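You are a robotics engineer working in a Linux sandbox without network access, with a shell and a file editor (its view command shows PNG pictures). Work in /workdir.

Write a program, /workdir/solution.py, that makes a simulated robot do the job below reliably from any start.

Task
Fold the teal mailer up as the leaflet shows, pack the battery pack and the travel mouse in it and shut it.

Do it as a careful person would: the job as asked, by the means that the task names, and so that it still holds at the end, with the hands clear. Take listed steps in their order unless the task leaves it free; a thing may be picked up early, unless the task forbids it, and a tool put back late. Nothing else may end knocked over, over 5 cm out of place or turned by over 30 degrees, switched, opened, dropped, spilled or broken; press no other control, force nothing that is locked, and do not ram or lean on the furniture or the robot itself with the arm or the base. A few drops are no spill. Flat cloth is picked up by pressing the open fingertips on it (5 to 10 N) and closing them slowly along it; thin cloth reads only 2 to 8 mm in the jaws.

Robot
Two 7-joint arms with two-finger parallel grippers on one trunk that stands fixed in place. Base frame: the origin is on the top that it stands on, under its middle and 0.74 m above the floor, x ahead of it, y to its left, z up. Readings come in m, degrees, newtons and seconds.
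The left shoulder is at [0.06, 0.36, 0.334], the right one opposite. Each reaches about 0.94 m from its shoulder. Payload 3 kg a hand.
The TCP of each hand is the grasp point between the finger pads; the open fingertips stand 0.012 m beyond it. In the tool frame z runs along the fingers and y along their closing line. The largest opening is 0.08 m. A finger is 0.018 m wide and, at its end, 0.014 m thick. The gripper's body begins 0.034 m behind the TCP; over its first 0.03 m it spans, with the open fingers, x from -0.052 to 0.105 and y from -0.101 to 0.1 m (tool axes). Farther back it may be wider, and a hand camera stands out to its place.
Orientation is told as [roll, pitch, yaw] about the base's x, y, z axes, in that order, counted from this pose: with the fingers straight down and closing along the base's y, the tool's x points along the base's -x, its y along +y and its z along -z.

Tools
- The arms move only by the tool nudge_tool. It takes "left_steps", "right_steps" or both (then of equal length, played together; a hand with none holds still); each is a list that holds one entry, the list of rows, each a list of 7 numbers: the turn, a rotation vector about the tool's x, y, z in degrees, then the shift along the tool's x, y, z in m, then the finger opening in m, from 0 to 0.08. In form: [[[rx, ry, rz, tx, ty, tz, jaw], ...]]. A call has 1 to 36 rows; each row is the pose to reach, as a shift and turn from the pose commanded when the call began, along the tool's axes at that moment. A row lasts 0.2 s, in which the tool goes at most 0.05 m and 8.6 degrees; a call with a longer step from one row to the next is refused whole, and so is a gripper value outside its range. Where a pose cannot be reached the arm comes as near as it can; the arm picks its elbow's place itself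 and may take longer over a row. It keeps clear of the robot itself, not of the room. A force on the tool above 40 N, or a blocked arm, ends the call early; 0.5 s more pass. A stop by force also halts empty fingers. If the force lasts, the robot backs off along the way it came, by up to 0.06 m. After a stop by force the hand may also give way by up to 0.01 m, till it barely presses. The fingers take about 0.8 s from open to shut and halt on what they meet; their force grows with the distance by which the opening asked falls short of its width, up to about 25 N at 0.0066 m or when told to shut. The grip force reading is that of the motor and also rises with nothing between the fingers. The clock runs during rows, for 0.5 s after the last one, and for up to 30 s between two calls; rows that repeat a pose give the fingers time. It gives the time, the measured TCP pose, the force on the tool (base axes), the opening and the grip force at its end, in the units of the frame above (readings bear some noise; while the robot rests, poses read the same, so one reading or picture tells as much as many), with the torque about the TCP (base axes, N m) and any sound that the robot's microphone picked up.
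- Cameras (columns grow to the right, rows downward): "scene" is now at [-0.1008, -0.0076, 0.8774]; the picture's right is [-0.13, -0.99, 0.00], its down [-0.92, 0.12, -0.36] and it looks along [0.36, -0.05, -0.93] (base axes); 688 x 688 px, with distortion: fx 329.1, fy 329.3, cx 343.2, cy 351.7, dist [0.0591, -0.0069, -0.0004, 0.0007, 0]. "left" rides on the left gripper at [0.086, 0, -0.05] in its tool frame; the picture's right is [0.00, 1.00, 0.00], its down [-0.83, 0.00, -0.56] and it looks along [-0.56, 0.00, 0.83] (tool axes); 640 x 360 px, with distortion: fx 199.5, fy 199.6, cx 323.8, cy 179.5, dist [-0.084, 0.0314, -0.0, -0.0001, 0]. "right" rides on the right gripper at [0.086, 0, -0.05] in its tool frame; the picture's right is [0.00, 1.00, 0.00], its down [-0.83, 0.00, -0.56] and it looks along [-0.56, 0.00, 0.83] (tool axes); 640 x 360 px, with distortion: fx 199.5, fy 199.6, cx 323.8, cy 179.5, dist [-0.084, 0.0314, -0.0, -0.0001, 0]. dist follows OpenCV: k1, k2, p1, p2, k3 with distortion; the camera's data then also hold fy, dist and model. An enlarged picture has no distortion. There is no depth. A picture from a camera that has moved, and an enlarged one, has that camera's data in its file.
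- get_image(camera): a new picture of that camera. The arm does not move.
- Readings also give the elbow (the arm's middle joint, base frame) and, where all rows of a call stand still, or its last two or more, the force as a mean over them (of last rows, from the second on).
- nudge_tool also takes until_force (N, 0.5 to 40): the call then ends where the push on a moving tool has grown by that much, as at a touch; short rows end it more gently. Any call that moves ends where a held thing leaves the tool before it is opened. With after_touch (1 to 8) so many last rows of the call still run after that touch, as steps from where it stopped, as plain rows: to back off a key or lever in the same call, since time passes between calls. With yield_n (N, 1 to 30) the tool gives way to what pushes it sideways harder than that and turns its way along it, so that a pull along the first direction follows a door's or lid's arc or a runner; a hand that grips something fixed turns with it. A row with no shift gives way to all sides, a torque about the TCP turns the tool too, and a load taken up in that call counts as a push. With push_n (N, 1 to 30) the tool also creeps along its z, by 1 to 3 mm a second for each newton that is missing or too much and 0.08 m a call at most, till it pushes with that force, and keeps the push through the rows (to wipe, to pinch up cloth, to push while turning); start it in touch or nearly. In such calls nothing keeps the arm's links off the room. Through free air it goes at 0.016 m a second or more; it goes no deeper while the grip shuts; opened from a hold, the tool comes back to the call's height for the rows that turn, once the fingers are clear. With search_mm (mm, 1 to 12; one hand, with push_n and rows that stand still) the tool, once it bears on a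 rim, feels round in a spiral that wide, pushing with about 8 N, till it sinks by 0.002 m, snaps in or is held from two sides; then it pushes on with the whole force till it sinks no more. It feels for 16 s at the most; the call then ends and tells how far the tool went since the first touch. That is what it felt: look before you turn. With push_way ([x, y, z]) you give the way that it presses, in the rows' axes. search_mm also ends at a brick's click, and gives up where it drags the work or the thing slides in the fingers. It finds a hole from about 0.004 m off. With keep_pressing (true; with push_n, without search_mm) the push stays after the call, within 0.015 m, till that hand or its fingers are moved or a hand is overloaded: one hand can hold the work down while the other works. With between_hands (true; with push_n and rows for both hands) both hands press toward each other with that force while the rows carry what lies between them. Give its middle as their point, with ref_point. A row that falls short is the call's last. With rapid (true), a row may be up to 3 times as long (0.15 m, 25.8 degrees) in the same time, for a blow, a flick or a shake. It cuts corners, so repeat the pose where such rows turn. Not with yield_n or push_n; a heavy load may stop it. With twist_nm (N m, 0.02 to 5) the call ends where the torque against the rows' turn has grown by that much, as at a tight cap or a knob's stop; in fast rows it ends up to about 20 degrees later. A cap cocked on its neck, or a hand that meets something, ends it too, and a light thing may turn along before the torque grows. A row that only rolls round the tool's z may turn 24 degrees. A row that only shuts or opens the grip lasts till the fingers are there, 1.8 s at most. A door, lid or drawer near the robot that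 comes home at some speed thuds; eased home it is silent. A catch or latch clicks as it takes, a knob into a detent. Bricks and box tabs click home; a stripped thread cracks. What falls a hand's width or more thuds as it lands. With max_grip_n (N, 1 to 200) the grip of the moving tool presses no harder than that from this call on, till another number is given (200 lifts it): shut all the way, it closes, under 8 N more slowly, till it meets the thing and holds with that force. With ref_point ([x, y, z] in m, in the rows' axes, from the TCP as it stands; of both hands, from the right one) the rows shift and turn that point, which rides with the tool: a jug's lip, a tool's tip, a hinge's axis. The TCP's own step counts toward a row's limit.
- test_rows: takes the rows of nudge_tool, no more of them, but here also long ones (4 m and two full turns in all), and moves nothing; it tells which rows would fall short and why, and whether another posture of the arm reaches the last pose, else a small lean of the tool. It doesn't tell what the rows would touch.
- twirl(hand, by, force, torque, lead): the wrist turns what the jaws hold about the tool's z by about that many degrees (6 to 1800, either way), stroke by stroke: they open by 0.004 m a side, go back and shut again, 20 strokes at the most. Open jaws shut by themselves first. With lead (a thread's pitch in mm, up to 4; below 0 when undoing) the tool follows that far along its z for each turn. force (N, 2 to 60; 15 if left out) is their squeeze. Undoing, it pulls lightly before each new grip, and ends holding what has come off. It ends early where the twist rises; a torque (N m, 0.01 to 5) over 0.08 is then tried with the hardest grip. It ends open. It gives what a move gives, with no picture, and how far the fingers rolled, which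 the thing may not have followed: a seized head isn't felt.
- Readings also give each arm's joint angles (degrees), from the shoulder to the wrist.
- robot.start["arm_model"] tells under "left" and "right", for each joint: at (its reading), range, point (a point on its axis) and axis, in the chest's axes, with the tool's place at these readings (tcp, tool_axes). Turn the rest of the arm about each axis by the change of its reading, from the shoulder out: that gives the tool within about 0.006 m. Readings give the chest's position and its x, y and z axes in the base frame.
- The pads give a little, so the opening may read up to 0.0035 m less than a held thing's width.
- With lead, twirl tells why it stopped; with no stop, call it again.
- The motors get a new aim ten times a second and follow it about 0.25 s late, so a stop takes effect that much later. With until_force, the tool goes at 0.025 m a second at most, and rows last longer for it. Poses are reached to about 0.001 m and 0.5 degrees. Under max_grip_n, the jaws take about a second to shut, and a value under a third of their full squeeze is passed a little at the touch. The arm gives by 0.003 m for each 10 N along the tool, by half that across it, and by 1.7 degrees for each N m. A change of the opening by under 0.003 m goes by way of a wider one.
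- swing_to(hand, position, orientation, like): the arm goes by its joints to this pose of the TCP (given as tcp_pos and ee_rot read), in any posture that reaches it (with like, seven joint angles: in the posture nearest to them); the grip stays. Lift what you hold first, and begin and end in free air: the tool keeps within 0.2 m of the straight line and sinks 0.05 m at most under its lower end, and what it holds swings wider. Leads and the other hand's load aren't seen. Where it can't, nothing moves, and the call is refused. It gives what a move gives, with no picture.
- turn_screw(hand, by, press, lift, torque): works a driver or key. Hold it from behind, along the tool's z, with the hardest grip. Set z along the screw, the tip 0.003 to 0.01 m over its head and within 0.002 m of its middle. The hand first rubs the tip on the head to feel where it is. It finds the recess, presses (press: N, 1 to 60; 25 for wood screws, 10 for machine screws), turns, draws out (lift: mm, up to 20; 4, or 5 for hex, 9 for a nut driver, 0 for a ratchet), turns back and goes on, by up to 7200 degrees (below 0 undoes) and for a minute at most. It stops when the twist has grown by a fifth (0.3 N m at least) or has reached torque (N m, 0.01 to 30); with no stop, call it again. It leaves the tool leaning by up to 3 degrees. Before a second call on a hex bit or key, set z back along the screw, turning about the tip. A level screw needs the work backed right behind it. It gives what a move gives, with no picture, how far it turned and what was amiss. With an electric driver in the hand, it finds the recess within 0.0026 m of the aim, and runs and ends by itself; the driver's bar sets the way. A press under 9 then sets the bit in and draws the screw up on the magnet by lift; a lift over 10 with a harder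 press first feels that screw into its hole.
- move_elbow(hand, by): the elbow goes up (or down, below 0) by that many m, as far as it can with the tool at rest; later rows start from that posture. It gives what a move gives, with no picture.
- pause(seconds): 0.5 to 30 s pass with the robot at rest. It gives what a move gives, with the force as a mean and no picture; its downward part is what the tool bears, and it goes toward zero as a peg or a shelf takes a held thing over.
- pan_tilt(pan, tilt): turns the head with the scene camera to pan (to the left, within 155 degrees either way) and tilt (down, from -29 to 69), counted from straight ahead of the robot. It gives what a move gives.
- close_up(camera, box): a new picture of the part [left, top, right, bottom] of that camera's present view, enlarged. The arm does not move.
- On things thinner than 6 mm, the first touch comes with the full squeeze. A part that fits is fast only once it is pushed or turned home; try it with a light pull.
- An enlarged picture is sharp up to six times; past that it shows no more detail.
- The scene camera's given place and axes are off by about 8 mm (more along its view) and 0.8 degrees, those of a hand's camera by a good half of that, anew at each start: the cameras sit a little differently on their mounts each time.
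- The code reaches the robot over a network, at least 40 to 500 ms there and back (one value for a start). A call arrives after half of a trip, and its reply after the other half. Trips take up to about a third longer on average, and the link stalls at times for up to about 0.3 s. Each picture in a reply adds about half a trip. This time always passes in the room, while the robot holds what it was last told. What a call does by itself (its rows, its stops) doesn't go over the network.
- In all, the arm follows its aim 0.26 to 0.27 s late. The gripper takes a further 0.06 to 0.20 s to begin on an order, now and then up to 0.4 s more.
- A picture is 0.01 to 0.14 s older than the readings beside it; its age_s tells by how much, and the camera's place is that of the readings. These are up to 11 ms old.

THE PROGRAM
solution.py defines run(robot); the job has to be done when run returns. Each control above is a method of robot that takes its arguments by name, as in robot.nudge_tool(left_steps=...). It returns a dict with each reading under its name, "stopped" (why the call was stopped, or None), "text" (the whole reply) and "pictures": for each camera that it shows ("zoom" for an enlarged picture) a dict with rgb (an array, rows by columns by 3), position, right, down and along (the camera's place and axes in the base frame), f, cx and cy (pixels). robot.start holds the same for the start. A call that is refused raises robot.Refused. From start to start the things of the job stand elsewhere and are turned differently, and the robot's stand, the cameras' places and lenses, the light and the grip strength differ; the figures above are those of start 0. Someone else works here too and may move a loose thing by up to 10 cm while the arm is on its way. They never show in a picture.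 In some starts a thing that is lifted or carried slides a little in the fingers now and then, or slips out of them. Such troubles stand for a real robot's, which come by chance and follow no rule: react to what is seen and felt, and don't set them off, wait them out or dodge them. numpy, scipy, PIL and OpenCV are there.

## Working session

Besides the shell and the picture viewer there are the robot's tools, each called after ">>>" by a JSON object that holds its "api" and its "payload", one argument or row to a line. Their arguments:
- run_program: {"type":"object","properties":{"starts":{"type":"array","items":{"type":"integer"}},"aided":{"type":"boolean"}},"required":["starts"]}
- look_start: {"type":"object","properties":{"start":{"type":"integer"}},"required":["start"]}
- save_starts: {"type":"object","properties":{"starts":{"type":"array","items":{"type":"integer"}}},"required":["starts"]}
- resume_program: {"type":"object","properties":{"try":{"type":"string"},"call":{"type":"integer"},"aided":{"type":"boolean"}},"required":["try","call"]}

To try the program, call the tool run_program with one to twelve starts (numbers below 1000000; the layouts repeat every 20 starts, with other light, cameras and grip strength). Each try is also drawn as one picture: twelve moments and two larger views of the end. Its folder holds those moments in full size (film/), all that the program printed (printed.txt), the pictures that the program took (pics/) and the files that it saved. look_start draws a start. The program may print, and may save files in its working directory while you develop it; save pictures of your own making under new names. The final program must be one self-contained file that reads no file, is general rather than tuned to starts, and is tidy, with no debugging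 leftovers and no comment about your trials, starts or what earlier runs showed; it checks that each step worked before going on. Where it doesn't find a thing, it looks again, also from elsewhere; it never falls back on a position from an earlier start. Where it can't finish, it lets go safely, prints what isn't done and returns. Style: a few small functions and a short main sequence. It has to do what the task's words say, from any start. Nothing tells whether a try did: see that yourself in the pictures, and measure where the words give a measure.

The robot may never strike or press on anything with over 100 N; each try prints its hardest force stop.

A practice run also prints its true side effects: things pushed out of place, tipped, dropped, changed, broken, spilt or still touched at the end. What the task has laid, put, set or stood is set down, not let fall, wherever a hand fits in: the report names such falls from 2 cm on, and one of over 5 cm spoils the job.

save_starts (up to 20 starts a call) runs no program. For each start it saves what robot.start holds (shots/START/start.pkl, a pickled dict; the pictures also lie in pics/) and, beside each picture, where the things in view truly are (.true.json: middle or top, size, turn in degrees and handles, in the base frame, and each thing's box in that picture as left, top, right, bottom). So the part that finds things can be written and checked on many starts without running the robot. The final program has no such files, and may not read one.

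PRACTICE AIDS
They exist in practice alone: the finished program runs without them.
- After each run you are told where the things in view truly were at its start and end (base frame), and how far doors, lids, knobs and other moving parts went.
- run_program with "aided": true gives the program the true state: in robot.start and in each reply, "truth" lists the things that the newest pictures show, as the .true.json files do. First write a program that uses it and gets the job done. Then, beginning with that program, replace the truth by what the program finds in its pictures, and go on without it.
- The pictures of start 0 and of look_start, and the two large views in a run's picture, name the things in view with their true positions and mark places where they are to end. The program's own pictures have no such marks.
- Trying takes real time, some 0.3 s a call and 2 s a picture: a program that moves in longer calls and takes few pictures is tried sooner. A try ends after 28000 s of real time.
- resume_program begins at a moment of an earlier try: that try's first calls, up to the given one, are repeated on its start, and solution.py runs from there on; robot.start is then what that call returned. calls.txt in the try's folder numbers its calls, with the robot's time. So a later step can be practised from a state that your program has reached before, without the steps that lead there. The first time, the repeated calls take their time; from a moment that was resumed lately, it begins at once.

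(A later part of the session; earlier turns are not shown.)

```bash
cd /workdir; sed -n 310,362p dev/steps.py; cat dev/aid.py; cat dev/mk.sh dev/final.py dev/lidstat.py dev/show.sh dev/end.sh
```

```text
    if start == 0:
        rig.push(hand, -box.y, 5, 2.4)
        slip = rig.aim(hand)[0] - path(0)[0]
        rig.go(hand, *[shifted(path(at), slip) for at in np.linspace(0.5, 7.4, 12)], push_way=-box.y, push_n=5)
        trace('lifted', rig, hand)
    rig.go(hand, *[path(at) for at in np.linspace(max(start, 10.4), 95, 28)])
    rig.go(hand, *[path(95, 0.07 - 0.062 * part, 35 * part) for part in np.linspace(0.1, 1, 10)])
    rig.grip(hand, 0.0)
    trace('lid', rig, hand); peek(rig, other(hand))
    return rig.holds(hand, CARD)


def pin_back_wall(rig, box, hand):
    """Hand the raised back wall over to the other hand, which stands on its ear, and bend the lid out of the way."""
    holder = other(hand)
    rest = on_top(box, holder, EAR_CREASE - 2, 33, 58, 1, 15, 12)
    rig.go(holder, shifted(rest, Z * 0.016 - box.y * 0.015), shifted(rest, Z * 0.008), shifted(rest, Z * 0.004), step=0.012)
    hold_down(rig, holder, 14, box.side(hand) * box.x * 0.005)
    rig.grip(hand, 0.07)
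    rig.push(holder, -Z, 20, 1.0, keep_pressing=True)
    trace('ear3', rig, holder); peek(rig, holder)
    held = rig.aim(hand)
    rig.go(hand, shifted(held, box.y * 0.035), shifted(held, box.y * 0.11 - Z * 0.012), shifted(held, box.y * 0.05), step=0.012)
    withdraw(rig, hand, height=0.27)
    ease_back_wall(rig, box, holder, 5)


def roll_side_wall(rig, box, hand):
    s = box.side(hand)
    out, y, R = s * box.x, -10, axes(Z, -box.y)
    length = OUTER + WALL_TOP + INNER
    inward = -np.sign(R[:, 1] @ out)

    def inner_finger(point, jaw, across, lean=0.0):
        return (*placed(point, leaning(R, (out, lean)), (0, inward * (jaw / 2 + across), TIP)), jaw)

    def rising(at):
        return inner_finger(on_flap(box.at(s * SIDE_CREASE, y), out, at, length - 14), 0.0, FINGER, np.interp(at, [40, 75], [20, 0]))

    def rolling(at):
        top = box.at(s * np.interp(at, [0, 90], [SIDE_CREASE, SIDE_CREASE - WALL_TOP]), y, OUTER)
        point = on_flap(top, out, 90 + at, np.interp(at, [0, 90, 130], [51, 50, 42]))
        if at <= 90:
            return inner_finger(point, np.interp(at, [40, 90], [0, 0.06]), np.interp(at, [70, 90], [FINGER, 5 * MM]))
        outer_pad = np.interp(at, [90, 105, 120, 135], [104, 98, 94, 92])
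        return inner_finger(point, (outer_pad - s * box.local(point)[0]) * MM, 0)

    start = shifted(rising(22), out * 0.03)
    rig.swing(hand, shifted(start, Z * HOVER))
    rig.go(hand, shifted(start, Z * 0.06), start, step=0.016)
    rig.go(hand, *[rising(at) for at in np.linspace(22, 90, 18)], step=0.01)
    trace('90', rig, hand); peek(rig, hand)
    rig.go(hand, *[rolling(at) for at in np.linspace(5, 90, 18)])

# ---------------------------------------------------------------- dev overlay (logging only)
import pickle, builtins, traceback
from PIL import Image
def log(*a):
    with open('log.txt','a') as f: builtins.print(*a,file=f)
def print(*a): log(*a); builtins.print(*a)
np.set_printoptions(precision=4,suppress=True,linewidth=200)
def trace(tag,rig,h):
    l=rig.now; d=(np.array(l[h+'_tcp_pos'])-rig.aim(h)[0])*1000
    log(f"{tag} t={l['time_s']:.0f} {h[0]} p{l[h+'_tcp_pos']} d{d.round(1)} F{l[h+'_contact_force']} g{l[h+'_finger_gap']} q{np.round(l[h+'_joint angles']).astype(int)}")
TRUTH={}; PICS={}; NP=[0]; CALLS=[0]; AIDED=[False]
NAME=lambda k:k.replace('lid wing','wing').replace('tuck flap','tuck')
def angles(T): return {NAME(t['name'][12:]):t['now'] for t in T if 'now' in t and 'mailer' in t['name']}
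def short(k): return ''.join(w[0] for w in k.split()).upper() if ' ' in k else k
LAST={}
def ang(T):
    m=[t for t in T if t['name']=='teal mailer']; A=angles(T); ch={k:v for k,v in A.items() if abs(v-LAST.get(k,0))>1.5}; LAST.update(ch)
    return ' '.join(f"{short(k)}={v:.0f}" for k,v in sorted(ch.items()))+(f"  @{m[0]['centre'][:2]} {m[0]['yaw']:.0f}"+(f" tilt{m[0]['tilt']}" if m[0]['tilt'] else '') if m else '')
def keep(rig,tag,pics,T):
    NP[0]+=1; name='p%02d'%NP[0]; Image.fromarray(list(pics.values())[0]['rgb']).save(name+'.png')
    pickle.dump(dict(pictures=pics,tag=tag,truth=T,reply={k:v for k,v in rig.now.items() if k not in('pictures','truth','text')}),open(name+'.pkl','wb')); return name
def peek(rig,cam='scene'):
    if not AIDED[0]: return
    r=rig.robot.get_image(camera=cam); T=r.get('truth',[]); log(' ',keep(rig,'peek',r['pictures'],T),cam[0],ang(T))
class Spy:
    def __init__(s,robot): s._r=robot; s.start=robot.start; s.Refused=robot.Refused; s.ey=0
    def __getattr__(s,name):
        def call(**k):
            try: r=getattr(s._r,name)(**k)
            except s.Refused as e: log('REFUSED',name,str(e)[:200]); raise
            CALLS[0]+=1; PICS.update(r.get('pictures') or {}); TRUTH.update({t['name']:t for t in r.get('truth',[])})
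            if r.get('stopped') and 'as much as was asked' not in r['stopped']: log('STOP',r.get('time_s'),'#%d'%CALLS[0],name,r['stopped'][:150])
            if name in('nudge_tool','swing_to'):
                extra=[x for x in r['text'].split('\n') if x and not x.startswith(('left_','right_','time_s','chest','head pan','left joints','right joints','stopped','stops so far')) and 'so far' not in x]
                if extra and name=='nudge_tool': log('TXT',r['time_s'],' | '.join(extra)[:200])
                y=r['left_elbow'][1]
                if y>.415 and abs(y-s.ey)>.01: log('ELBOW',round(r['time_s']),r['left_elbow'],np.round(r['left_joint angles']).astype(int))
                s.ey=y
            return r
        return call
PARTS={'left inner wall':(-.1854,0),'right inner wall':(.1854,0),'left outer wall':(-.1203,0),'right outer wall':(.1203,0),'back wall':(0,.0835)}
def true_box(r):
    T={t['name'][12:]:t for t in r['truth'] if 'teal mailer' in t['name']}; m=T['']; A=[(0,0)];B=[m['centre'][:2]]
    for k,v in PARTS.items():
        if k in T and abs(T[k]['now'])<2 and T[k]['centre'][2]<.004: A.append(v);B.append(T[k]['centre'][:2])
    A=np.array(A)@[1,1j];B=np.array(B)@[1,1j]
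    if len(A)<3: return Frame(m['centre'],m['yaw'])
    w=np.sum((B-B.mean())*np.conj(A-A.mean()));w/=abs(w);c=B.mean()-w*A.mean()
    return Frame([c.real,c.imag],np.degrees(np.angle(w)))
def note(tag,kind,match,f):
    t=TRUTH.get(kind.name); e=''
    if t: T=Frame(t['centre'],t['yaw']+90*(kind is MOUSE)); e='err %s %.0f'%(T.local(f.origin)[:2].round(1),wrap(2*(f.yaw-T.yaw))/2)
    log(' ',tag,kind.name,'%.2f'%match,f.origin[:2].round(3),round(f.yaw),e)
_look,_find,_follow,_survey=Eyes.look,Eyes.find,Mailer.follow,Eyes.survey; SUP=[]
def follow(s,*a): v=_follow(s,*a); SUP.append(round(v,2)); return v
def look(s,*ch):
    PICS.clear(); TRUTH.clear(); SUP.clear(); before=s.mailer.state.copy(); f=_look(s,*ch); T=list(TRUTH.values()); e=''
    name=keep(s.rig,('look',ch,before,s.mailer.state.copy(),s.mailer.loose.copy(),{k:v.copy() for k,v in s.mounts.items()}),dict(PICS),T)
    if 'teal mailer' in TRUTH:
        t=true_box(dict(truth=T)); e='err%s'%np.r_[t.local(f.origin)[:2],wrap(f.yaw-t.yaw)].round(1)
        e+=''.join(' !%s%+.0f'%(short(k),s.mailer[k]-v) for k,v in angles(T).items() if abs(s.mailer[k]-v)>(3 if k in ch else 9))
    else: e='%s %.0f'%(f.origin[:2].round(3),f.yaw)
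    log(' ',name,'LOOK t=%.0f #%d'%(s.rig.now['time_s'],CALLS[0]),SUP,' '.join('%s~%.0f'%(short(k),s.mailer[k]) for k in ch),e,'|',ang(T)); return f
def find(s,kind):
    PICS.clear(); f=_find(s,kind); note('find '+keep(s.rig,'find',dict(PICS),list(TRUTH.values())),kind,0,f); return f
def survey(s): _survey(s); log('edge %.3f'%s.table.edge,s.mailer.state[:3].round(1))
Eyes.look,Eyes.find,Mailer.follow,Eyes.survey=look,find,follow,survey
def staged(name,f):
    def g(rig,eyes):
        log('==',name,rig.now['time_s'],'#%d'%CALLS[0]); pickle.dump((eyes.mailer.state,eyes.mailer.loose,eyes.mounts,eyes.table and eyes.table.__dict__,CALLS[0]),open('stage%d.pkl'%[n for n,_ in STAGES].index(name),'wb')); f(rig,eyes)
    return name,g
STAGES=tuple(staged(*s) for s in STAGES); _run=run
def run(robot):
    AIDED[0]='truth' in robot.start
    try: _run(Spy(robot))
    except Exception: print(traceback.format_exc()[-900:])
cd /workdir; cat dev/head.py dev/base.py dev/vision.py dev/items.py dev/steps.py dev/job.py dev/aid.py > solution.py; python dev/lint.py $1
"""Builds the tidy program: no overlay, no logging lines."""
import re,sys
src=''.join(open('/workdir/dev/%s.py'%f).read() for f in ('head','base','vision','items','steps','job'))
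src=''.join(l for l in src.splitlines(True) if not re.match(r'\s*(trace|peek|note)\(',l))
assert not re.search(r'\b(trace|peek|note)\(',src)
compile(src,'solution.py','exec')
open(sys.argv[1] if len(sys.argv)>1 else '/workdir/solution.py','w').write(src)
import pickle,glob,re,sys
exec(open('/workdir/dev/vt.py').read())
for r in sorted(glob.glob('runs/'+sys.argv[1])):
    L=open(r+'/log.txt').read()
    if '== shutting' not in L: continue
    pre,L=L.split('== shutting'); out=[]
    g=pickle.load(open(r+'/'+re.search(r'\ntuck t.*\n +(p\d+)',pre)[1]+'.pkl','rb'))['reply']['right_grip_force']
    for m in list(re.finditer(r'\n(hold|48|113|76) t=\d+ .*\n +(p\d+) ',L))[:5]:
        d=pickle.load(open(f'{r}/{m[2]}.pkl','rb')); A=tangles(d); F=d['reply']['right_contact_force']; b=true_box(d)
        if m[1]=='hold':
            if out: break
            b0=b; w=re.findall(r' ([LR]W|tuck)=(-?\d+)',pre); w=dict(w); out.append(f"W{w['LW']}/{w['RW']} t{w['tuck']}")
        else: out.append('%s: B%.0f l%.0f t%.0f F%.0f,%.0f dx%.0f'%(m[1],A.get('back wall',0),A.get('lid',0),A.get('tuck',0),F[0],F[2],(b.origin-b0.origin)[0]*1000))
    print(r[5:].replace('_start','_'),'g%.0f'%g,' | '.join(out))
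sed 's/ q\[/ q[/; s/ 0\.002\] / /; s/  */ /g; s/, /,/g; s/tilt0//; s/the commanded pose is now.*//' $(ls runs/$1/log.txt runs/$1/printed.txt 2>/dev/null) | grep -v "^{" | cut -c1-${2:-150}
for s in "$@"; do echo "-- $s"; sh dev/show.sh $s 190 | sed -n '/== shutting/,$p' | grep -v "^grip\|^wing\|^hold\|^The\|^==\|left the tool" | sed 's/ q\[.*//; s/ t=[0-9]* [lr] p\[[^]]*\]//; s/@.*//; s/ p[0-9]* [lr] /> /; s/ p[0-9]* LOOK t=[0-9]* #[0-9]*/LOOK/; s/ g0.*//; s/ d\[[^]]*\]//' | tr '\n' ' '; echo; done
```

```bash
cd /workdir; cat dev/vision.py; cat dev/items.py
```

```text
class View:
    """A picture freed of distortion, with its camera's place; `mount` is that camera's error: a turn and a shift."""

    def __init__(self, picture, mount):
        self.mount = mount
        self.given = picture["position"], np.column_stack([picture["right"], picture["down"], picture["along"]])
        self.lens = np.array([[picture["f"], 0, picture["cx"]], [0, picture.get("fy", picture["f"]), picture["cy"]], [0, 0, 1]])
        rgb = cv2.undistort(picture["rgb"], self.lens, np.array(picture.get("dist", np.zeros(5))))
        self.rgb = cv2.GaussianBlur(rgb.astype(np.float32), (0, 0), 0.6)
        red, green, blue = np.moveaxis(self.rgb, 2, 0)
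        self.cyan = (green + blue) / 2 - red
        self.teal = self.cyan / (red + green + blue + 15)

    def place(self):
        position, R = self.given
        return position + R @ self.mount[3:], R @ cv2.Rodrigues(self.mount[:3])[0]

    def project(self, points):
        position, R = self.place()
        seen = (points - position) @ R @ self.lens.T
        return seen[..., :2] / np.maximum(seen[..., 2:], 0.005)

    def on_level(self, pixels, height):
        """The points at that height which these pixels show."""
        position, R = self.place()
        rays = np.c_[pixels, np.ones(len(pixels))] @ np.linalg.inv(self.lens).T @ R.T
        return position + rays * (height - position[2]) / np.minimum(rays[:, 2:], -0.01)

    def sample(self, image, pixels):
        return cv2.remap(image, pixels.astype(np.float32), None, cv2.INTER_LINEAR)


def panels():
    """The blank's panels: name, parent, the way from its crease into it, and its outline, starting at the crease."""
    def mirrored(half):
        return half + [(-x, y) for x, y in half[::-1]]

    def both_edges(half):
        return half + [(x, -y) for x, y in half[::-1]]

    ear = [(87.5, 57.5), (134, 57.5), (137.8, 61.5), (137.8, 96), (112.5, 109.6), (87.5, 111.2)]
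    wing = [(80, 116), (88, 117.5), (96, 121), (104, 127), (112, 135.5), (121, 146), (129.7, 160.5), (129.7, 194), (80, 211.5)]
    corner = [(53 + 22 * cos(a), 249 + 22 * sin(a)) for a in (0, 22, 45, 68, 90)]
    found = [("floor", None, Y, mirrored([(90.7, -54), (90.7, 54)])),
             ("front wall", "floor", -Y, mirrored([(87.5, -54), (87.5, -112.8), (11, -112.8), (5.5, -102.8)])),
             ("back wall", "floor", Y, mirrored([(87.5, 54), (87.5, 113)])),
             ("lid", "back wall", Y, mirrored([(80, 113), (80, 218)])),
             ("tuck", "lid", Y, mirrored([(75, 218), *corner]))]
    for side, s in (("left", -1), ("right", 1)):
        for name, parent, outline in (("front ear", "front wall", [(x, -y) for x, y in ear]),
                                      ("back ear", "back wall", ear),
                                      ("wing", "lid", wing),
                                      ("outer wall", "floor", both_edges([(90.7, 55.3), (150, 55.3)])),
                                      ("wall top", f"{side} outer wall", both_edges([(150, 51.7), (156.5, 51.7)])),
                                      ("inner wall", f"{side} wall top", both_edges([(156.5, 49.9), (214.3, 49.9)]))):
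            found.append((f"{side} {name}", parent, s * X, [(s * x, y) for x, y in outline]))
    return found


class Mailer:
    """The mailer as hinged panels. Its state is x and y in mm, its heading, and the angle of each crease."""

    def __init__(self):
        self.names, parents, self.outs, outlines = zip(*panels())
        self.parents = [self.names.index(name) if name else None for name in parents]
        self.outlines = [np.c_[outline, np.full(len(outline), CARD / 2)] for outline in outlines]
        self.state = np.zeros(2 + len(self.names))
        self.loose = np.ones(len(self.names) - 1, bool)
        self.chart = np.full((600, 600), -1, np.int16)
        marks = []
        for index, outline in enumerate(self.outlines):
            corners = outline[:, :2].astype(np.float32)
            cv2.fillPoly(self.chart, [np.round(corners + 300).astype(np.int32)], index)
            for start, end in zip(outline, np.roll(outline, -1, 0)):
                outward = unit(np.cross(end - start, Z)) * np.sign(cv2.contourArea(corners, True))
                count = int(np.linalg.norm(end - start) / 4)
                marks += [(index, start + (end - start) * (i + 0.5) / count, outward) for i in range(count)]
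        self.owner, self.marks, self.outward = map(np.array, zip(*marks))
        beyond, parents = self.panel_at(self.marks + self.outward), np.array([-2, *self.parents[1:], -2])
        self.crease = np.where(parents[self.owner] == beyond, self.owner, np.where(parents[beyond] == self.owner, beyond, 0))

    def panel_at(self, points):
        column, row = np.clip(points + 300.5, 0, 599).astype(int).T[:2]
        return self.chart[row, column]

    def __getitem__(self, name):
        return self.state[2 + self.names.index(name)]

    def __setitem__(self, name, angle):
        self.state[2 + self.names.index(name)] = angle

    def expect(self, angles):
        for name, angle in angles.items():
            self[name] = angle

    def frame(self):
        return Frame(self.state[:2] * MM, self.state[2])

    def put(self, frame):
        self.state[:3] = *frame.origin[:2] / MM, frame.yaw

    def unfolded(self, state):
        """For each panel, the turn and the shift that take it from the flat blank to where it is, in mm."""
        folds = Rotation.from_rotvec(np.vstack([Z, np.cross(self.outs[1:], Z)]) * state[2:, None], degrees=True).as_matrix()
        turns, shifts = [folds[0]], [np.r_[state[:2], 0]]
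        for fold, parent, outline in zip(folds[1:], self.parents[1:], self.outlines[1:]):
            turns.append(turns[parent] @ fold)
            shifts.append(shifts[parent] + (turns[parent] - turns[-1]) @ outline[0])
        return np.array(turns), np.array(shifts)

    def placed(self, state, owner, points):
        turns, shifts = self.unfolded(state)
        return (np.einsum("nij,nj->ni", turns[owner], points) + shifts[owner]) * MM

    def in_sight(self, view):
        """The outline's marks on the faces that a camera sees, unless another panel hides them."""
        turns, shifts = self.unfolded(self.state)
        eyes = np.einsum("nji,nj->ni", turns, view.place()[0] / MM - shifts)
        marks = self.marks + np.outer(np.sign(eyes[self.owner, 2]), Z * CARD / 2)
        points = self.placed(self.state, self.owner, marks) / MM
        sight = unit_rows(eyes[self.owner] - marks)
        clear = (np.abs(sight[:, 2]) > 0.15) & ((self.crease == 0) | (self.state[2 + self.crease] > 25))
        for index, eye in enumerate(eyes):
            there = (points - shifts[index]) @ turns[index]
            part = (CARD / 2 - there[:, 2]) / (eye[2] - there[:, 2])
            met = self.panel_at(there + part[:, None] * (eye - there))
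            clear &= (met != index) | (part < 0.003) | (part > 1) | (self.owner == index)
        return self.owner[clear], marks[clear], self.outward[clear]

    def edges(self, view, within):
        """For each mark in sight, the nearest end of the teal across its edge, if there is one within so many mm."""
        owner, marks, outward = self.in_sight(view)
        points, beside, along = (self.placed(self.state, owner, marks + by) for by in (0, outward, np.cross(outward, Z)))
        pixels = view.project(points)
        across = unit_rows(view.project(along) - pixels)[:, ::-1] * (1, -1)
        across *= np.sign(np.sum(across * (view.project(beside) - pixels), 1))[:, None]
        scale = view.lens[0, 0] * MM / np.linalg.norm(points - view.place()[0], axis=1)
        offsets = np.arange(-24, 25)
        lines = pixels[:, None] + across[:, None] * offsets[:, None]
        cyan, teal = view.sample(view.cyan, lines), view.sample(view.teal, lines)
        drop = np.roll(cyan, 1, 1) - np.roll(cyan, -1, 1)
        before, after, inside = np.roll(drop, 1, 1), np.roll(drop, -1, 1), np.roll(teal, 2, 1)
        ends = (drop > before) & (drop >= after) & (drop > 4) & (inside > TEAL) & (inside - np.roll(teal, -2, 1) > 0.1)
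        ends &= np.abs(offsets) < np.minimum(within * scale + 1.5, 22)[:, None]
        rows, best = np.arange(len(marks)), np.argmin(np.where(ends, np.abs(offsets), 99), 1)
        peak = ((before - after) / np.minimum(before + after - 2 * drop, -1e-3) / 2)[rows, best]
        level = np.sum(across * pixels, 1) + offsets[best] + peak
        found = ends[rows, best] & np.all((pixels > 25) & (pixels < np.array(view.teal.shape[::-1]) - 25), 1)
        return Edges(view, *(a[found] for a in (owner, marks, across, level, 1 / np.hypot(0.6, 0.6 * scale))))

    def misses(self, state, edges):
        pixels = edges.view.project(self.placed(state, edges.owner, edges.marks))
        return (np.sum(edges.across * pixels, 1) - edges.level) * edges.weight

    def fit(self, views, slack, mounts=()):
        """Move the state, each part within its slack, till the outline lies on the edges in the pictures.

        Cameras whose mounts are given are calibrated along with it."""
        free = np.flatnonzero(slack)
        spread = np.concatenate([slack[free], *[MOUNT_ERROR] * len(mounts)])
        prior = np.r_[self.state[free], np.zeros(6 * len(mounts))]
        values = np.concatenate([self.state[free], *mounts])

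        def misses(values):
            self.state[free] = values[:len(free)]
            for mount, value in zip(mounts, values[len(free):].reshape(-1, 6)):
                mount[:] = value
            return np.concatenate([self.misses(self.state, edges) for edges in found])

        for within in (16, 12, 8, 5, 3, 2, 2):
            found = [self.edges(view, within) for view in views]
            slopes = np.column_stack([misses(values + change / 100) for change in np.diag(spread)])
            now = misses(values)
            slopes, step = (slopes - now[:, None]) * 100, np.zeros(len(values))
            for _ in range(5):
                trust = 0.2 / (1 + ((now + slopes @ step) / (within / 2)) ** 2)
                step = np.linalg.solve(slopes.T * trust @ slopes + np.eye(len(step)),
                                       (prior - values) / spread - slopes.T * trust @ now)
            values = values + step * spread
            misses(values)

    def support(self, view):
        """The share of the outline in sight that lies on an edge in a picture."""
        return len(self.edges(view, 1).owner) / max(1, len(self.in_sight(view)[0]))

    def misfit(self, view):
        """By how many square mm the silhouette misses the teal in a picture; card that may be hidden counts less."""
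        scale = view.lens[0, 0] * MM / np.linalg.norm(self.frame().origin - view.place()[0])
        shadow, teal, rim = self.shadow(view, np.asarray, view.teal.shape), view.teal > TEAL, np.ones((2 * round(2 * scale) + 1,) * 2)
        return (np.sum(teal > cv2.dilate(shadow, rim)) + np.sum(teal < cv2.erode(shadow, rim)) * 0.15) / scale ** 2

    def scan(self, views, name):
        """Set a panel to the angle that suits the pictures best; where they don't tell, to the one expected."""
        def matched(angle):
            self[name] = angle
            seen = sum(len(self.edges(view, 0.8).owner) - self.misfit(view) / 35 for view in views)
            return seen - min(abs(angle - expected), 30) * 0.4

        expected = self[name]
        self[name] = max(range(-28, 130, 4), key=matched)

    def follow(self, views, changed):
        """Fit the state to new pictures; gives the support in the first of them."""
        for scanned in (changed, ()):
            self.fit(views, np.r_[8, 8, 3, np.where(np.abs(self.state[3:]) > 3, 5, 2) * self.loose])
            for name in scanned:
                self.scan(views, name)
        return self.support(views[0])

    def lock(self, angles):
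        """Note that some panels are held at these angles for good."""
        self.expect(angles)
        self.loose[[self.names.index(name) - 1 for name in angles]] = False

    def shadow(self, view, to_pixels, shape):
        """The mailer's silhouette, drawn where a function puts its corners."""
        image = np.zeros(shape, np.uint8)
        for turned, shift, outline in zip(*self.unfolded(self.state), self.outlines):
            cv2.fillPoly(image, [np.round(to_pixels(view.project((outline @ turned.T + shift) * MM))).astype(np.int32)], 1)
        return image

    def search(self, view):
        """Find the mailer, folded as far as it is, anywhere on the table; in doubt, turned as it was."""
        teal = (view.sample(view.teal, view.project(TABLE_GRID)) > TEAL).astype(np.float32)
        teal, best, was = cv2.copyMakeBorder(teal, 100, 100, 100, 100, cv2.BORDER_CONSTANT), (0, 0, 0), self.state[2]
        for yaw in range(0, 360, 3):
            self.put(Frame(PIVOT, yaw))
            shape = self.shadow(view, lambda p: (view.on_level(p, 0) - PIVOT)[:, 1::-1] / CELL + 100, (201, 201))
            scores = cv2.matchTemplate(teal, 2.0 * shape.astype(np.float32) - cv2.dilate(shape, np.ones((9, 9))), cv2.TM_CCORR)
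            best = max(best, (scores.max() / shape.sum() - abs(wrap(yaw - was)) / 1500, scores.argmax(), yaw))
        self.put(Frame(TABLE_GRID.reshape(-1, 3)[best[1]], best[2]))
        return best[0]


def colours(view):
    """Where a picture shows wood, neither wood nor card, the battery pack's colour, and the mouse's."""
    red, green, blue = np.moveaxis(view.rgb + 8, 2, 0)
    shades = np.dstack([np.log(green / red), np.log(blue / red), (green - blue) / np.maximum(red - blue, 8)])
    bench = view.sample(shades, view.project(TABLE_GRID[BENCH])).reshape(-1, 3)
    warm = np.vstack([bench[bench[:, 1] < -0.2], (-0.25, -0.55, 0.56)])
    wood = np.median(warm[warm[:, 1] < np.percentile(warm[:, 1], 10) + 0.2], 0)
    greener, bluer, yellower = np.moveaxis(shades - wood, 2, 0)
    redder, card = -yellower * (red - blue > 12), view.teal > TEAL      # a hue, which glare leaves as it is
    unlike = np.clip(np.maximum(np.hypot(greener, bluer) * 5 - 0.7, redder * 10 - 0.9), 0, 1)
    orange, pale = (redder > 0.1) & (redder < 0.35), (bluer > 0.25) & ~card & (green > 53)
    return Colours(*np.float32([unlike < 0.2, unlike * ~card, orange, pale]))


class Table:
    """The table top, taken as the convex outline of the wood in the pictures."""

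    def __init__(self, views):
        wood = np.any([view.sample(colours(view).wood, view.project(TABLE_GRID)) > 0.5 for view in views], 0)
        wood = cv2.morphologyEx(wood.astype(np.uint8), cv2.MORPH_OPEN, np.ones((7, 7)), borderValue=0)
        patches = cv2.connectedComponents(wood)[1]
        wood &= np.isin(patches, patches[BENCH])
        self.top = cv2.fillConvexPoly(np.zeros(wood.shape, np.float32), cv2.convexHull(cv2.findNonZero(wood)), 1)
        self.outline = cv2.convexHull(TABLE_GRID[wood > 0][:, :2].astype(np.float32))
        self.edge = np.percentile((TABLE_GRID[..., 0] * wood).max(0)[BENCH[1]], 70)
        self.free_edge = self.edge < 0.51      # whether the blank can be worked on while it hangs over the far edge

    def behind(self, view, pixels):
        """For rows of pixels, whether the table top is what lies behind them."""
        cells = (view.on_level(pixels.reshape(-1, 2), 0) - TABLE_GRID[0, 0])[:, 1::-1] / CELL
        return view.sample(self.top, cells.reshape(pixels.shape))

    def margin(self, point):
        return cv2.pointPolygonTest(self.outline, (float(point[0]), float(point[1])), True)


def body(kind):
    """Points whose hull is an item, in mm: a block for the battery pack, a dome for the mouse."""
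    if kind is BATTERY:
        return np.array([(x, y, z) for x in (-0.5, 0.5) for y in (-0.5, 0.5) for z in (0, 1)]) * kind[1:4]
    ring = np.array([(cos(a), sin(a)) for a in range(0, 360, 15)])
    ring = np.sign(ring) * np.abs(ring) ** 0.75 / 2
    layers = ((0.95, 0), (1.02, 0.5), (0.86, 0.82), (0.5, 1))
    return np.vstack([np.c_[ring * scale, np.full(len(ring), z)] for scale, z in layers]) * kind[1:4]


def outline_match(view, foreign, own, table, points):
    """How well the hull of some points matches a patch of an item's own colour, up to 1."""
    hull = cv2.convexHull(view.project(points).astype(np.float32))[:, 0]
    hull = np.vstack([hull, hull[:1]])
    run = np.r_[0, np.cumsum(np.linalg.norm(np.diff(hull, axis=0), axis=1))]
    rim = np.column_stack([np.interp(np.arange(80) * run[-1] / 80, run, part) for part in hull.T])
    sizes = np.array([0.2, 0.45, 0.7, 0.88, 0.97, 1.03, 1.12, 1.3])
    rings = rim.mean(0) + (rim - rim.mean(0)) * sizes[:, None, None]
    cover, backed = view.sample(foreign, rings), table.behind(view, rings[5:])
    bare = ((1 - cover[5:]) * backed).mean() / max(backed.mean(), 0.6)
    return (cover[2:5].mean() + bare - 1) * min(1.0, 1.8 * view.sample(own, rings[:3]).mean())


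def likely_spots(view, kind, foreign, own, table):
    """The few places on the table, in mm, where an item's colour stands alone."""
    above = view.project(TABLE_GRID + Z * kind.height * MM / 2)

    def mean(image, size):
        cells = (round(size * MM / CELL) // 2 * 2 + 1,) * 2
        return cv2.blur(view.sample(image, above) * table.top, cells) / np.maximum(cv2.blur(table.top, cells), 0.6)

    likely = mean(own, kind.width * 0.8) * np.sqrt(np.abs(mean(1 - foreign, kind.length * 1.6)))
    for _ in range(4):
        spot = TABLE_GRID.reshape(-1, 3)[likely.argmax()]
        likely[np.linalg.norm(TABLE_GRID - spot, axis=2) < 0.05] = -1
        yield spot / MM


def spot_item(view, kind, table):
    """How well the best patch of a picture matches an item, and its place."""
    seen, shape = colours(view), body(kind)
    own = seen.pale if kind is MOUSE else seen.orange

    def mismatch(place):
        return -outline_match(view, seen.foreign, own, table, (shape @ turn(Z, place[2]).T + (*place[:2], 0)) * MM)

    guesses = [spot + Z * yaw for spot in likely_spots(view, kind, seen.foreign, own, table) for yaw in (0, 60, 120)]
    fits = [minimize(mismatch, guess, method="Nelder-Mead", tol=0.3,
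                     options={"initial_simplex": guess + np.diag([8, 8, 25, 0])[:, :3]}) for guess in guesses]
    best = min(fits, key=lambda fit: fit.fun)
    return -best.fun, Frame(best.x[:2] * MM, best.x[2])


class Eyes:
    """The cameras, and what they have shown of the table and the mailer."""

    def __init__(self, rig):
        self.rig, self.mailer = rig, Mailer()
        self.mounts = {camera: np.zeros(6) for camera in ("scene", *HANDS)}
        self.scene = self.table = None

    def view(self, camera):
        return View(self.rig.robot.get_image(camera=camera)["pictures"][camera], self.mounts[camera])

    def zoom(self):
        """The scene camera's picture of the mailer, enlarged."""
        middle, half = self.scene.project(self.mailer.frame().at(0, 35, 30)), 0.34 * self.scene.lens[0, 0]
        box = np.clip(np.r_[middle - half, middle + half], 0, len(self.scene.teal)).astype(int).tolist()
        return View(self.rig.robot.close_up(camera="scene", box=box)["pictures"]["zoom"], self.mounts["scene"])

    def hover(self, hand, point, yaw):
        """A picture from a hand held over a point."""
        self.rig.swing(hand, (point, axes(Z, turn(Z, yaw * side_of(hand)) @ X)))
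        return self.view(hand)

    def survey(self):
        """Find the flat blank and the table; pictures of the blank from several sides set the cameras right."""
        self.rig.stand_by(*HANDS)
        for attempt in tries("the flat mailer was not found"):
            if attempt:
                self.rig.robot.pan_tilt(pan=(0, 15, -15)[attempt], tilt=65)
            self.scene, *aside = map(self.view, self.mounts)
            if self.mailer.search(self.scene) < 0.5:
                continue
            middle, views = self.mailer.frame().at(0, 50), [self.zoom(), *aside]
            over = np.array([np.clip(middle[0] + 0.06, 0.36, 0.44), np.clip(middle[1], -0.1, 0.1), 0.18])
            for hand in HANDS:
                views += [self.hover(hand, over, yaw) for yaw in (-30, 90)]
                self.rig.stand_by(hand)
            self.mailer.fit(views, np.r_[10, 10, 3, np.zeros(16)], list(self.mounts.values()))
            if min(self.mailer.support(views[0]), self.mailer.support(self.zoom())) > 0.3:
                break
        self.table = Table([self.scene, *aside])

    def look(self, *changed):
        """Where the mailer is now; the angles of the panels named are measured afresh."""
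        mailer, expected = self.mailer, self.mailer.state.copy()
        for attempt in tries("the mailer is out of sight", 2):
            views = [self.view("scene") if attempt else self.zoom(), *map(self.view, HANDS)]
            support, nearby = mailer.follow(views, changed), mailer.state.copy()
            if support < 0.5:
                mailer.state = expected.copy()
                mailer.search(views[0])
                if mailer.follow(views, changed) < max(0.4, support + 0.03):
                    mailer.state = nearby
            if max(map(mailer.support, views)) > 0.1:
                return mailer.frame()
            mailer.state = expected.copy()

    def find(self, kind):
        """An item's place on the table; if it isn't seen from where the hands stand by, they look around."""
        def views():
            yield map(self.view, self.mounts)
            for x, y, yaw in ((0.40, 0.10, 0), (0.36, 0.14, 90), (0.42, 0.34, -20)):
                for hand in HANDS:
                    view = self.hover(hand, np.array([x, y * side_of(hand), 0.27]), yaw)
                    self.rig.stand_by(hand)
                    yield [view]

        for batch in views():
            match, item = max((spot_item(view, kind, self.table) for view in batch), key=lambda found: found[0])
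            if match > 0.6:
                return item
        raise Trouble(f"the {kind.name} was not found")

    def is_packed(self, kind):
        """Whether enough of an item's colour shows inside the mailer."""
        view, box = self.zoom(), self.mailer.frame()
        inside = box.origin + np.moveaxis(np.mgrid[-78:79:2, -50:51:2, 20:21][..., 0], 0, 2) @ box.R.T * MM
        own = colours(view).pale if kind is MOUSE else colours(view).orange
        return view.sample(own, view.project(inside)).sum() * 4 > 0.45 * kind.length * kind.width
```

```bash
cd /workdir; python dev/lidstat.py '08*' | cut -c1-220
```

```text
080_41 g30 W95/95 t38 | 48: B91 l45 t61 F0,1 dx0 | 113: B89 l52 t105 F-0,2 dx0 | 76: B91 l72 t105 F-3,5 dx0
080_43 g27 W94/97 t36 | 48: B87 l52 t50 F0,4 dx0 | 113: B85 l58 t99 F2,2 dx1 | 113: B84 l60 t104 F-3,2 dx1 | 76: B86 l80 t96 F1,-0 dx1
080_44 g40 W96/98 t37 | 48: B91 l46 t63 F-2,2 dx0 | 113: B90 l51 t107 F-3,3 dx1 | 76: B90 l74 t102 F-3,5 dx1
080_46 g36 W94/98 t37 | 48: B87 l51 t55 F2,2 dx0 | 113: B87 l55 t103 F-3,2 dx0 | 76: B89 l76 t100 F-0,4 dx0
080_51 g45 W95/99 t38 | 48: B91 l44 t63 F-1,2 dx0 | 113: B90 l50 t106 F-3,2 dx1 | 76: B90 l73 t103 F-1,6 dx1
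080_53 g23 W96/98 t37 | 48: B90 l46 t63 F-1,2 dx0 | 113: B89 l52 t105 F-3,2 dx0 | 76: B89 l75 t101 F-3,3 dx0
080_56 g25 W99/96 t36 | 48: B91 l45 t60 F-1,2 dx0 | 113: B90 l50 t108 F-3,3 dx0 | 76: B91 l70 t107 F0,6 dx0
  File "/workdir/dev/lidstat.py", line 7, in <module>
    g=pickle.load(open(r+'/'+re.search(r'\ntuck t.*\n +(p\d+)',pre)[1]+'.pkl','rb'))['reply']['right_grip_force']
                             ~~~~~~~~~~~~~~~~~~~~~~~~~~~~~~~~~~~~~~^^^
TypeError: 'NoneType' object is not subscriptable
```

```bash
cd /workdir; sed -i "s/    g=pickle.load(open(r+'\/'+re.search(r'\\\\ntuck t.\*\\\\n +(p\\\\d+)',pre)\[1\]/    if not re.search(r'\\\\ntuck t.*\\\\n +(p\\\\d+)',pre): continue\n&/" dev/lidstat.py; cat dev/lidstat.py | sed -n 5,10p; python dev/lidstat.py '0[78]*' | cut -c1-200; ls runs | tail -40
```

```text
    if '== shutting' not in L: continue
    pre,L=L.split('== shutting'); out=[]
    if not re.search(r'\ntuck t.*\n +(p\d+)',pre): continue
    g=pickle.load(open(r+'/'+re.search(r'\ntuck t.*\n +(p\d+)',pre)[1]+'.pkl','rb'))['reply']['right_grip_force']
    for m in list(re.finditer(r'\n(hold|48|113|76) t=\d+ .*\n +(p\d+) ',L))[:5]:
        d=pickle.load(open(f'{r}/{m[2]}.pkl','rb')); A=tangles(d); F=d['reply']['right_contact_force']; b=true_box(d)
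070_1 g25 W96/102 t35 | 48: B88 l50 t55 F-0,4 dx0 | 113: B88 l55 t97 F-3,2 dx0 | 76: B90 l75 t101 F1,3 dx1
070_10 g28 W96/103 t38 | 48: B91 l45 t63 F-1,2 dx0 | 113: B90 l50 t105 F-2,2 dx0 | 76: B91 l73 t103 F2,3 dx1
070_11 g34 W97/103 t39 | 48: B91 l44 t65 F3,2 dx0 | 113: B90 l50 t104 F-4,2 dx0 | 76: B91 l72 t103 F2,4 dx1
070_13 g23 W96/101 t42 | 48: B84 l55 t49 F2,1 dx0 | 113: B85 l60 t92 F-4,2 dx0 | 76: B85 l68 t92 F-3,29 dx0
070_17 g37 W97/102 t38 | 48: B91 l45 t61 F-0,2 dx0 | 113: B91 l50 t104 F-3,3 dx0 | 76: B91 l72 t103 F2,3 dx0
070_18 g23 W95/101 t37 | 48: B91 l45 t60 F-0,2 dx0 | 113: B91 l49 t104 F-3,3 dx0 | 76: B91 l72 t103 F-2,6 dx0
070_2 g36 W96/100 t37 | 48: B91 l45 t62 F-1,2 dx0 | 113: B90 l49 t108 F-1,2 dx0 | 76: B91 l71 t105 F-1,6 dx0
070_7 g25 W94/101 t38 | 48: B91 l46 t61 F0,1 dx0 | 113: B90 l52 t100 F-4,3 dx0 | 76: B90 l73 t103 F2,3 dx0
070_8 g23 W96/98 t36 | 48: B91 l46 t58 F-1,3 dx0 | 113: B88 l52 t104 F-4,3 dx0 | 76: B90 l74 t102 F1,3 dx0
071_20 g44 W97/100 t40 | 48: B91 l45 t63 F1,3 dx1 | 113: B91 l48 t109 F0,2 dx1 | 76: B91 l72 t108 F-1,4 dx1
071_23 g31 W94/102 t36 | 48: B91 l44 t62 F-1,2 dx0 | 113: B90 l48 t108 F0,2 dx0 | 76: B91 l73 t105 F-4,5 dx0
071_24 g24 W98/101 t35 | 48: B91 l46 t60 F-3,3 dx0 | 113: B90 l54 t104 F-4,3 dx0 | 76: B89 l74 t101 F0,5 dx0
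071_25 g34 W99/102 t39 | 48: B91 l45 t61 F-0,2 dx0 | 113: B91 l50 t109 F-2,2 dx1 | 76: B91 l72 t106 F-0,4 dx1
071_29 g31 W94/101 t37 | 48: B91 l45 t61 F-1,2 dx0 | 113: B91 l50 t106 F-4,2 dx0 | 76: B90 l73 t102 F-2,5 dx0
071_32 g40 W95/99 t38 | 48: B91 l44 t62 F-0,4 dx0 | 113: B90 l50 t106 F-2,2 dx0 | 76: B90 l75 t101 F-2,4 dx0
071_35 g30 W98/95 t43 | 48: B84 l56 t50 F-1,3 dx0 | 113: B84 l60 t97 F-4,3 dx0 | 113: B84 l60 t109 F-3,2 dx0 | 76: B87 l77 t104 F2,4 dx1
071_36 g27 W95/98 t38 | 48: B91 l45 t62 F-1,1 dx0 | 113: B90 l50 t110 F-3,3 dx0 | 76: B91 l72 t104 F0,4 dx0
071_39 g26 W98/102 t36 | 48: B91 l46 t58 F0,2 dx0 | 113: B91 l49 t109 F-2,1 dx0 | 76: B90 l72 t105 F-3,6 dx0
071_start32
071_start33
071_start35
071_start36
071_start39
072_start29
073_start26
074_start26
074_start34
075_start34
076_start6
077_start26
077_start34
078_start26
079_start26
079_start34
080_start40
080_start41
080_start43
080_start44
080_start45
080_start46
080_start51
080_start53
080_start54
080_start55
080_start56
080_start58
081_start40
081_start45
081_start54
081_start55
081_start58
081_start62
081_start66
081_start67
081_start69
081_start70
081_start72
081_start77Traceback (most recent call last):
  File "/workdir/dev/lidstat.py", line 4, in <module>
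    L=open(r+'/log.txt').read()
      ~~~~^^^^^^^^^^^^^^
FileNotFoundError: [Errno 2] No such file or directory: 'runs/073_start26/log.txt'
```

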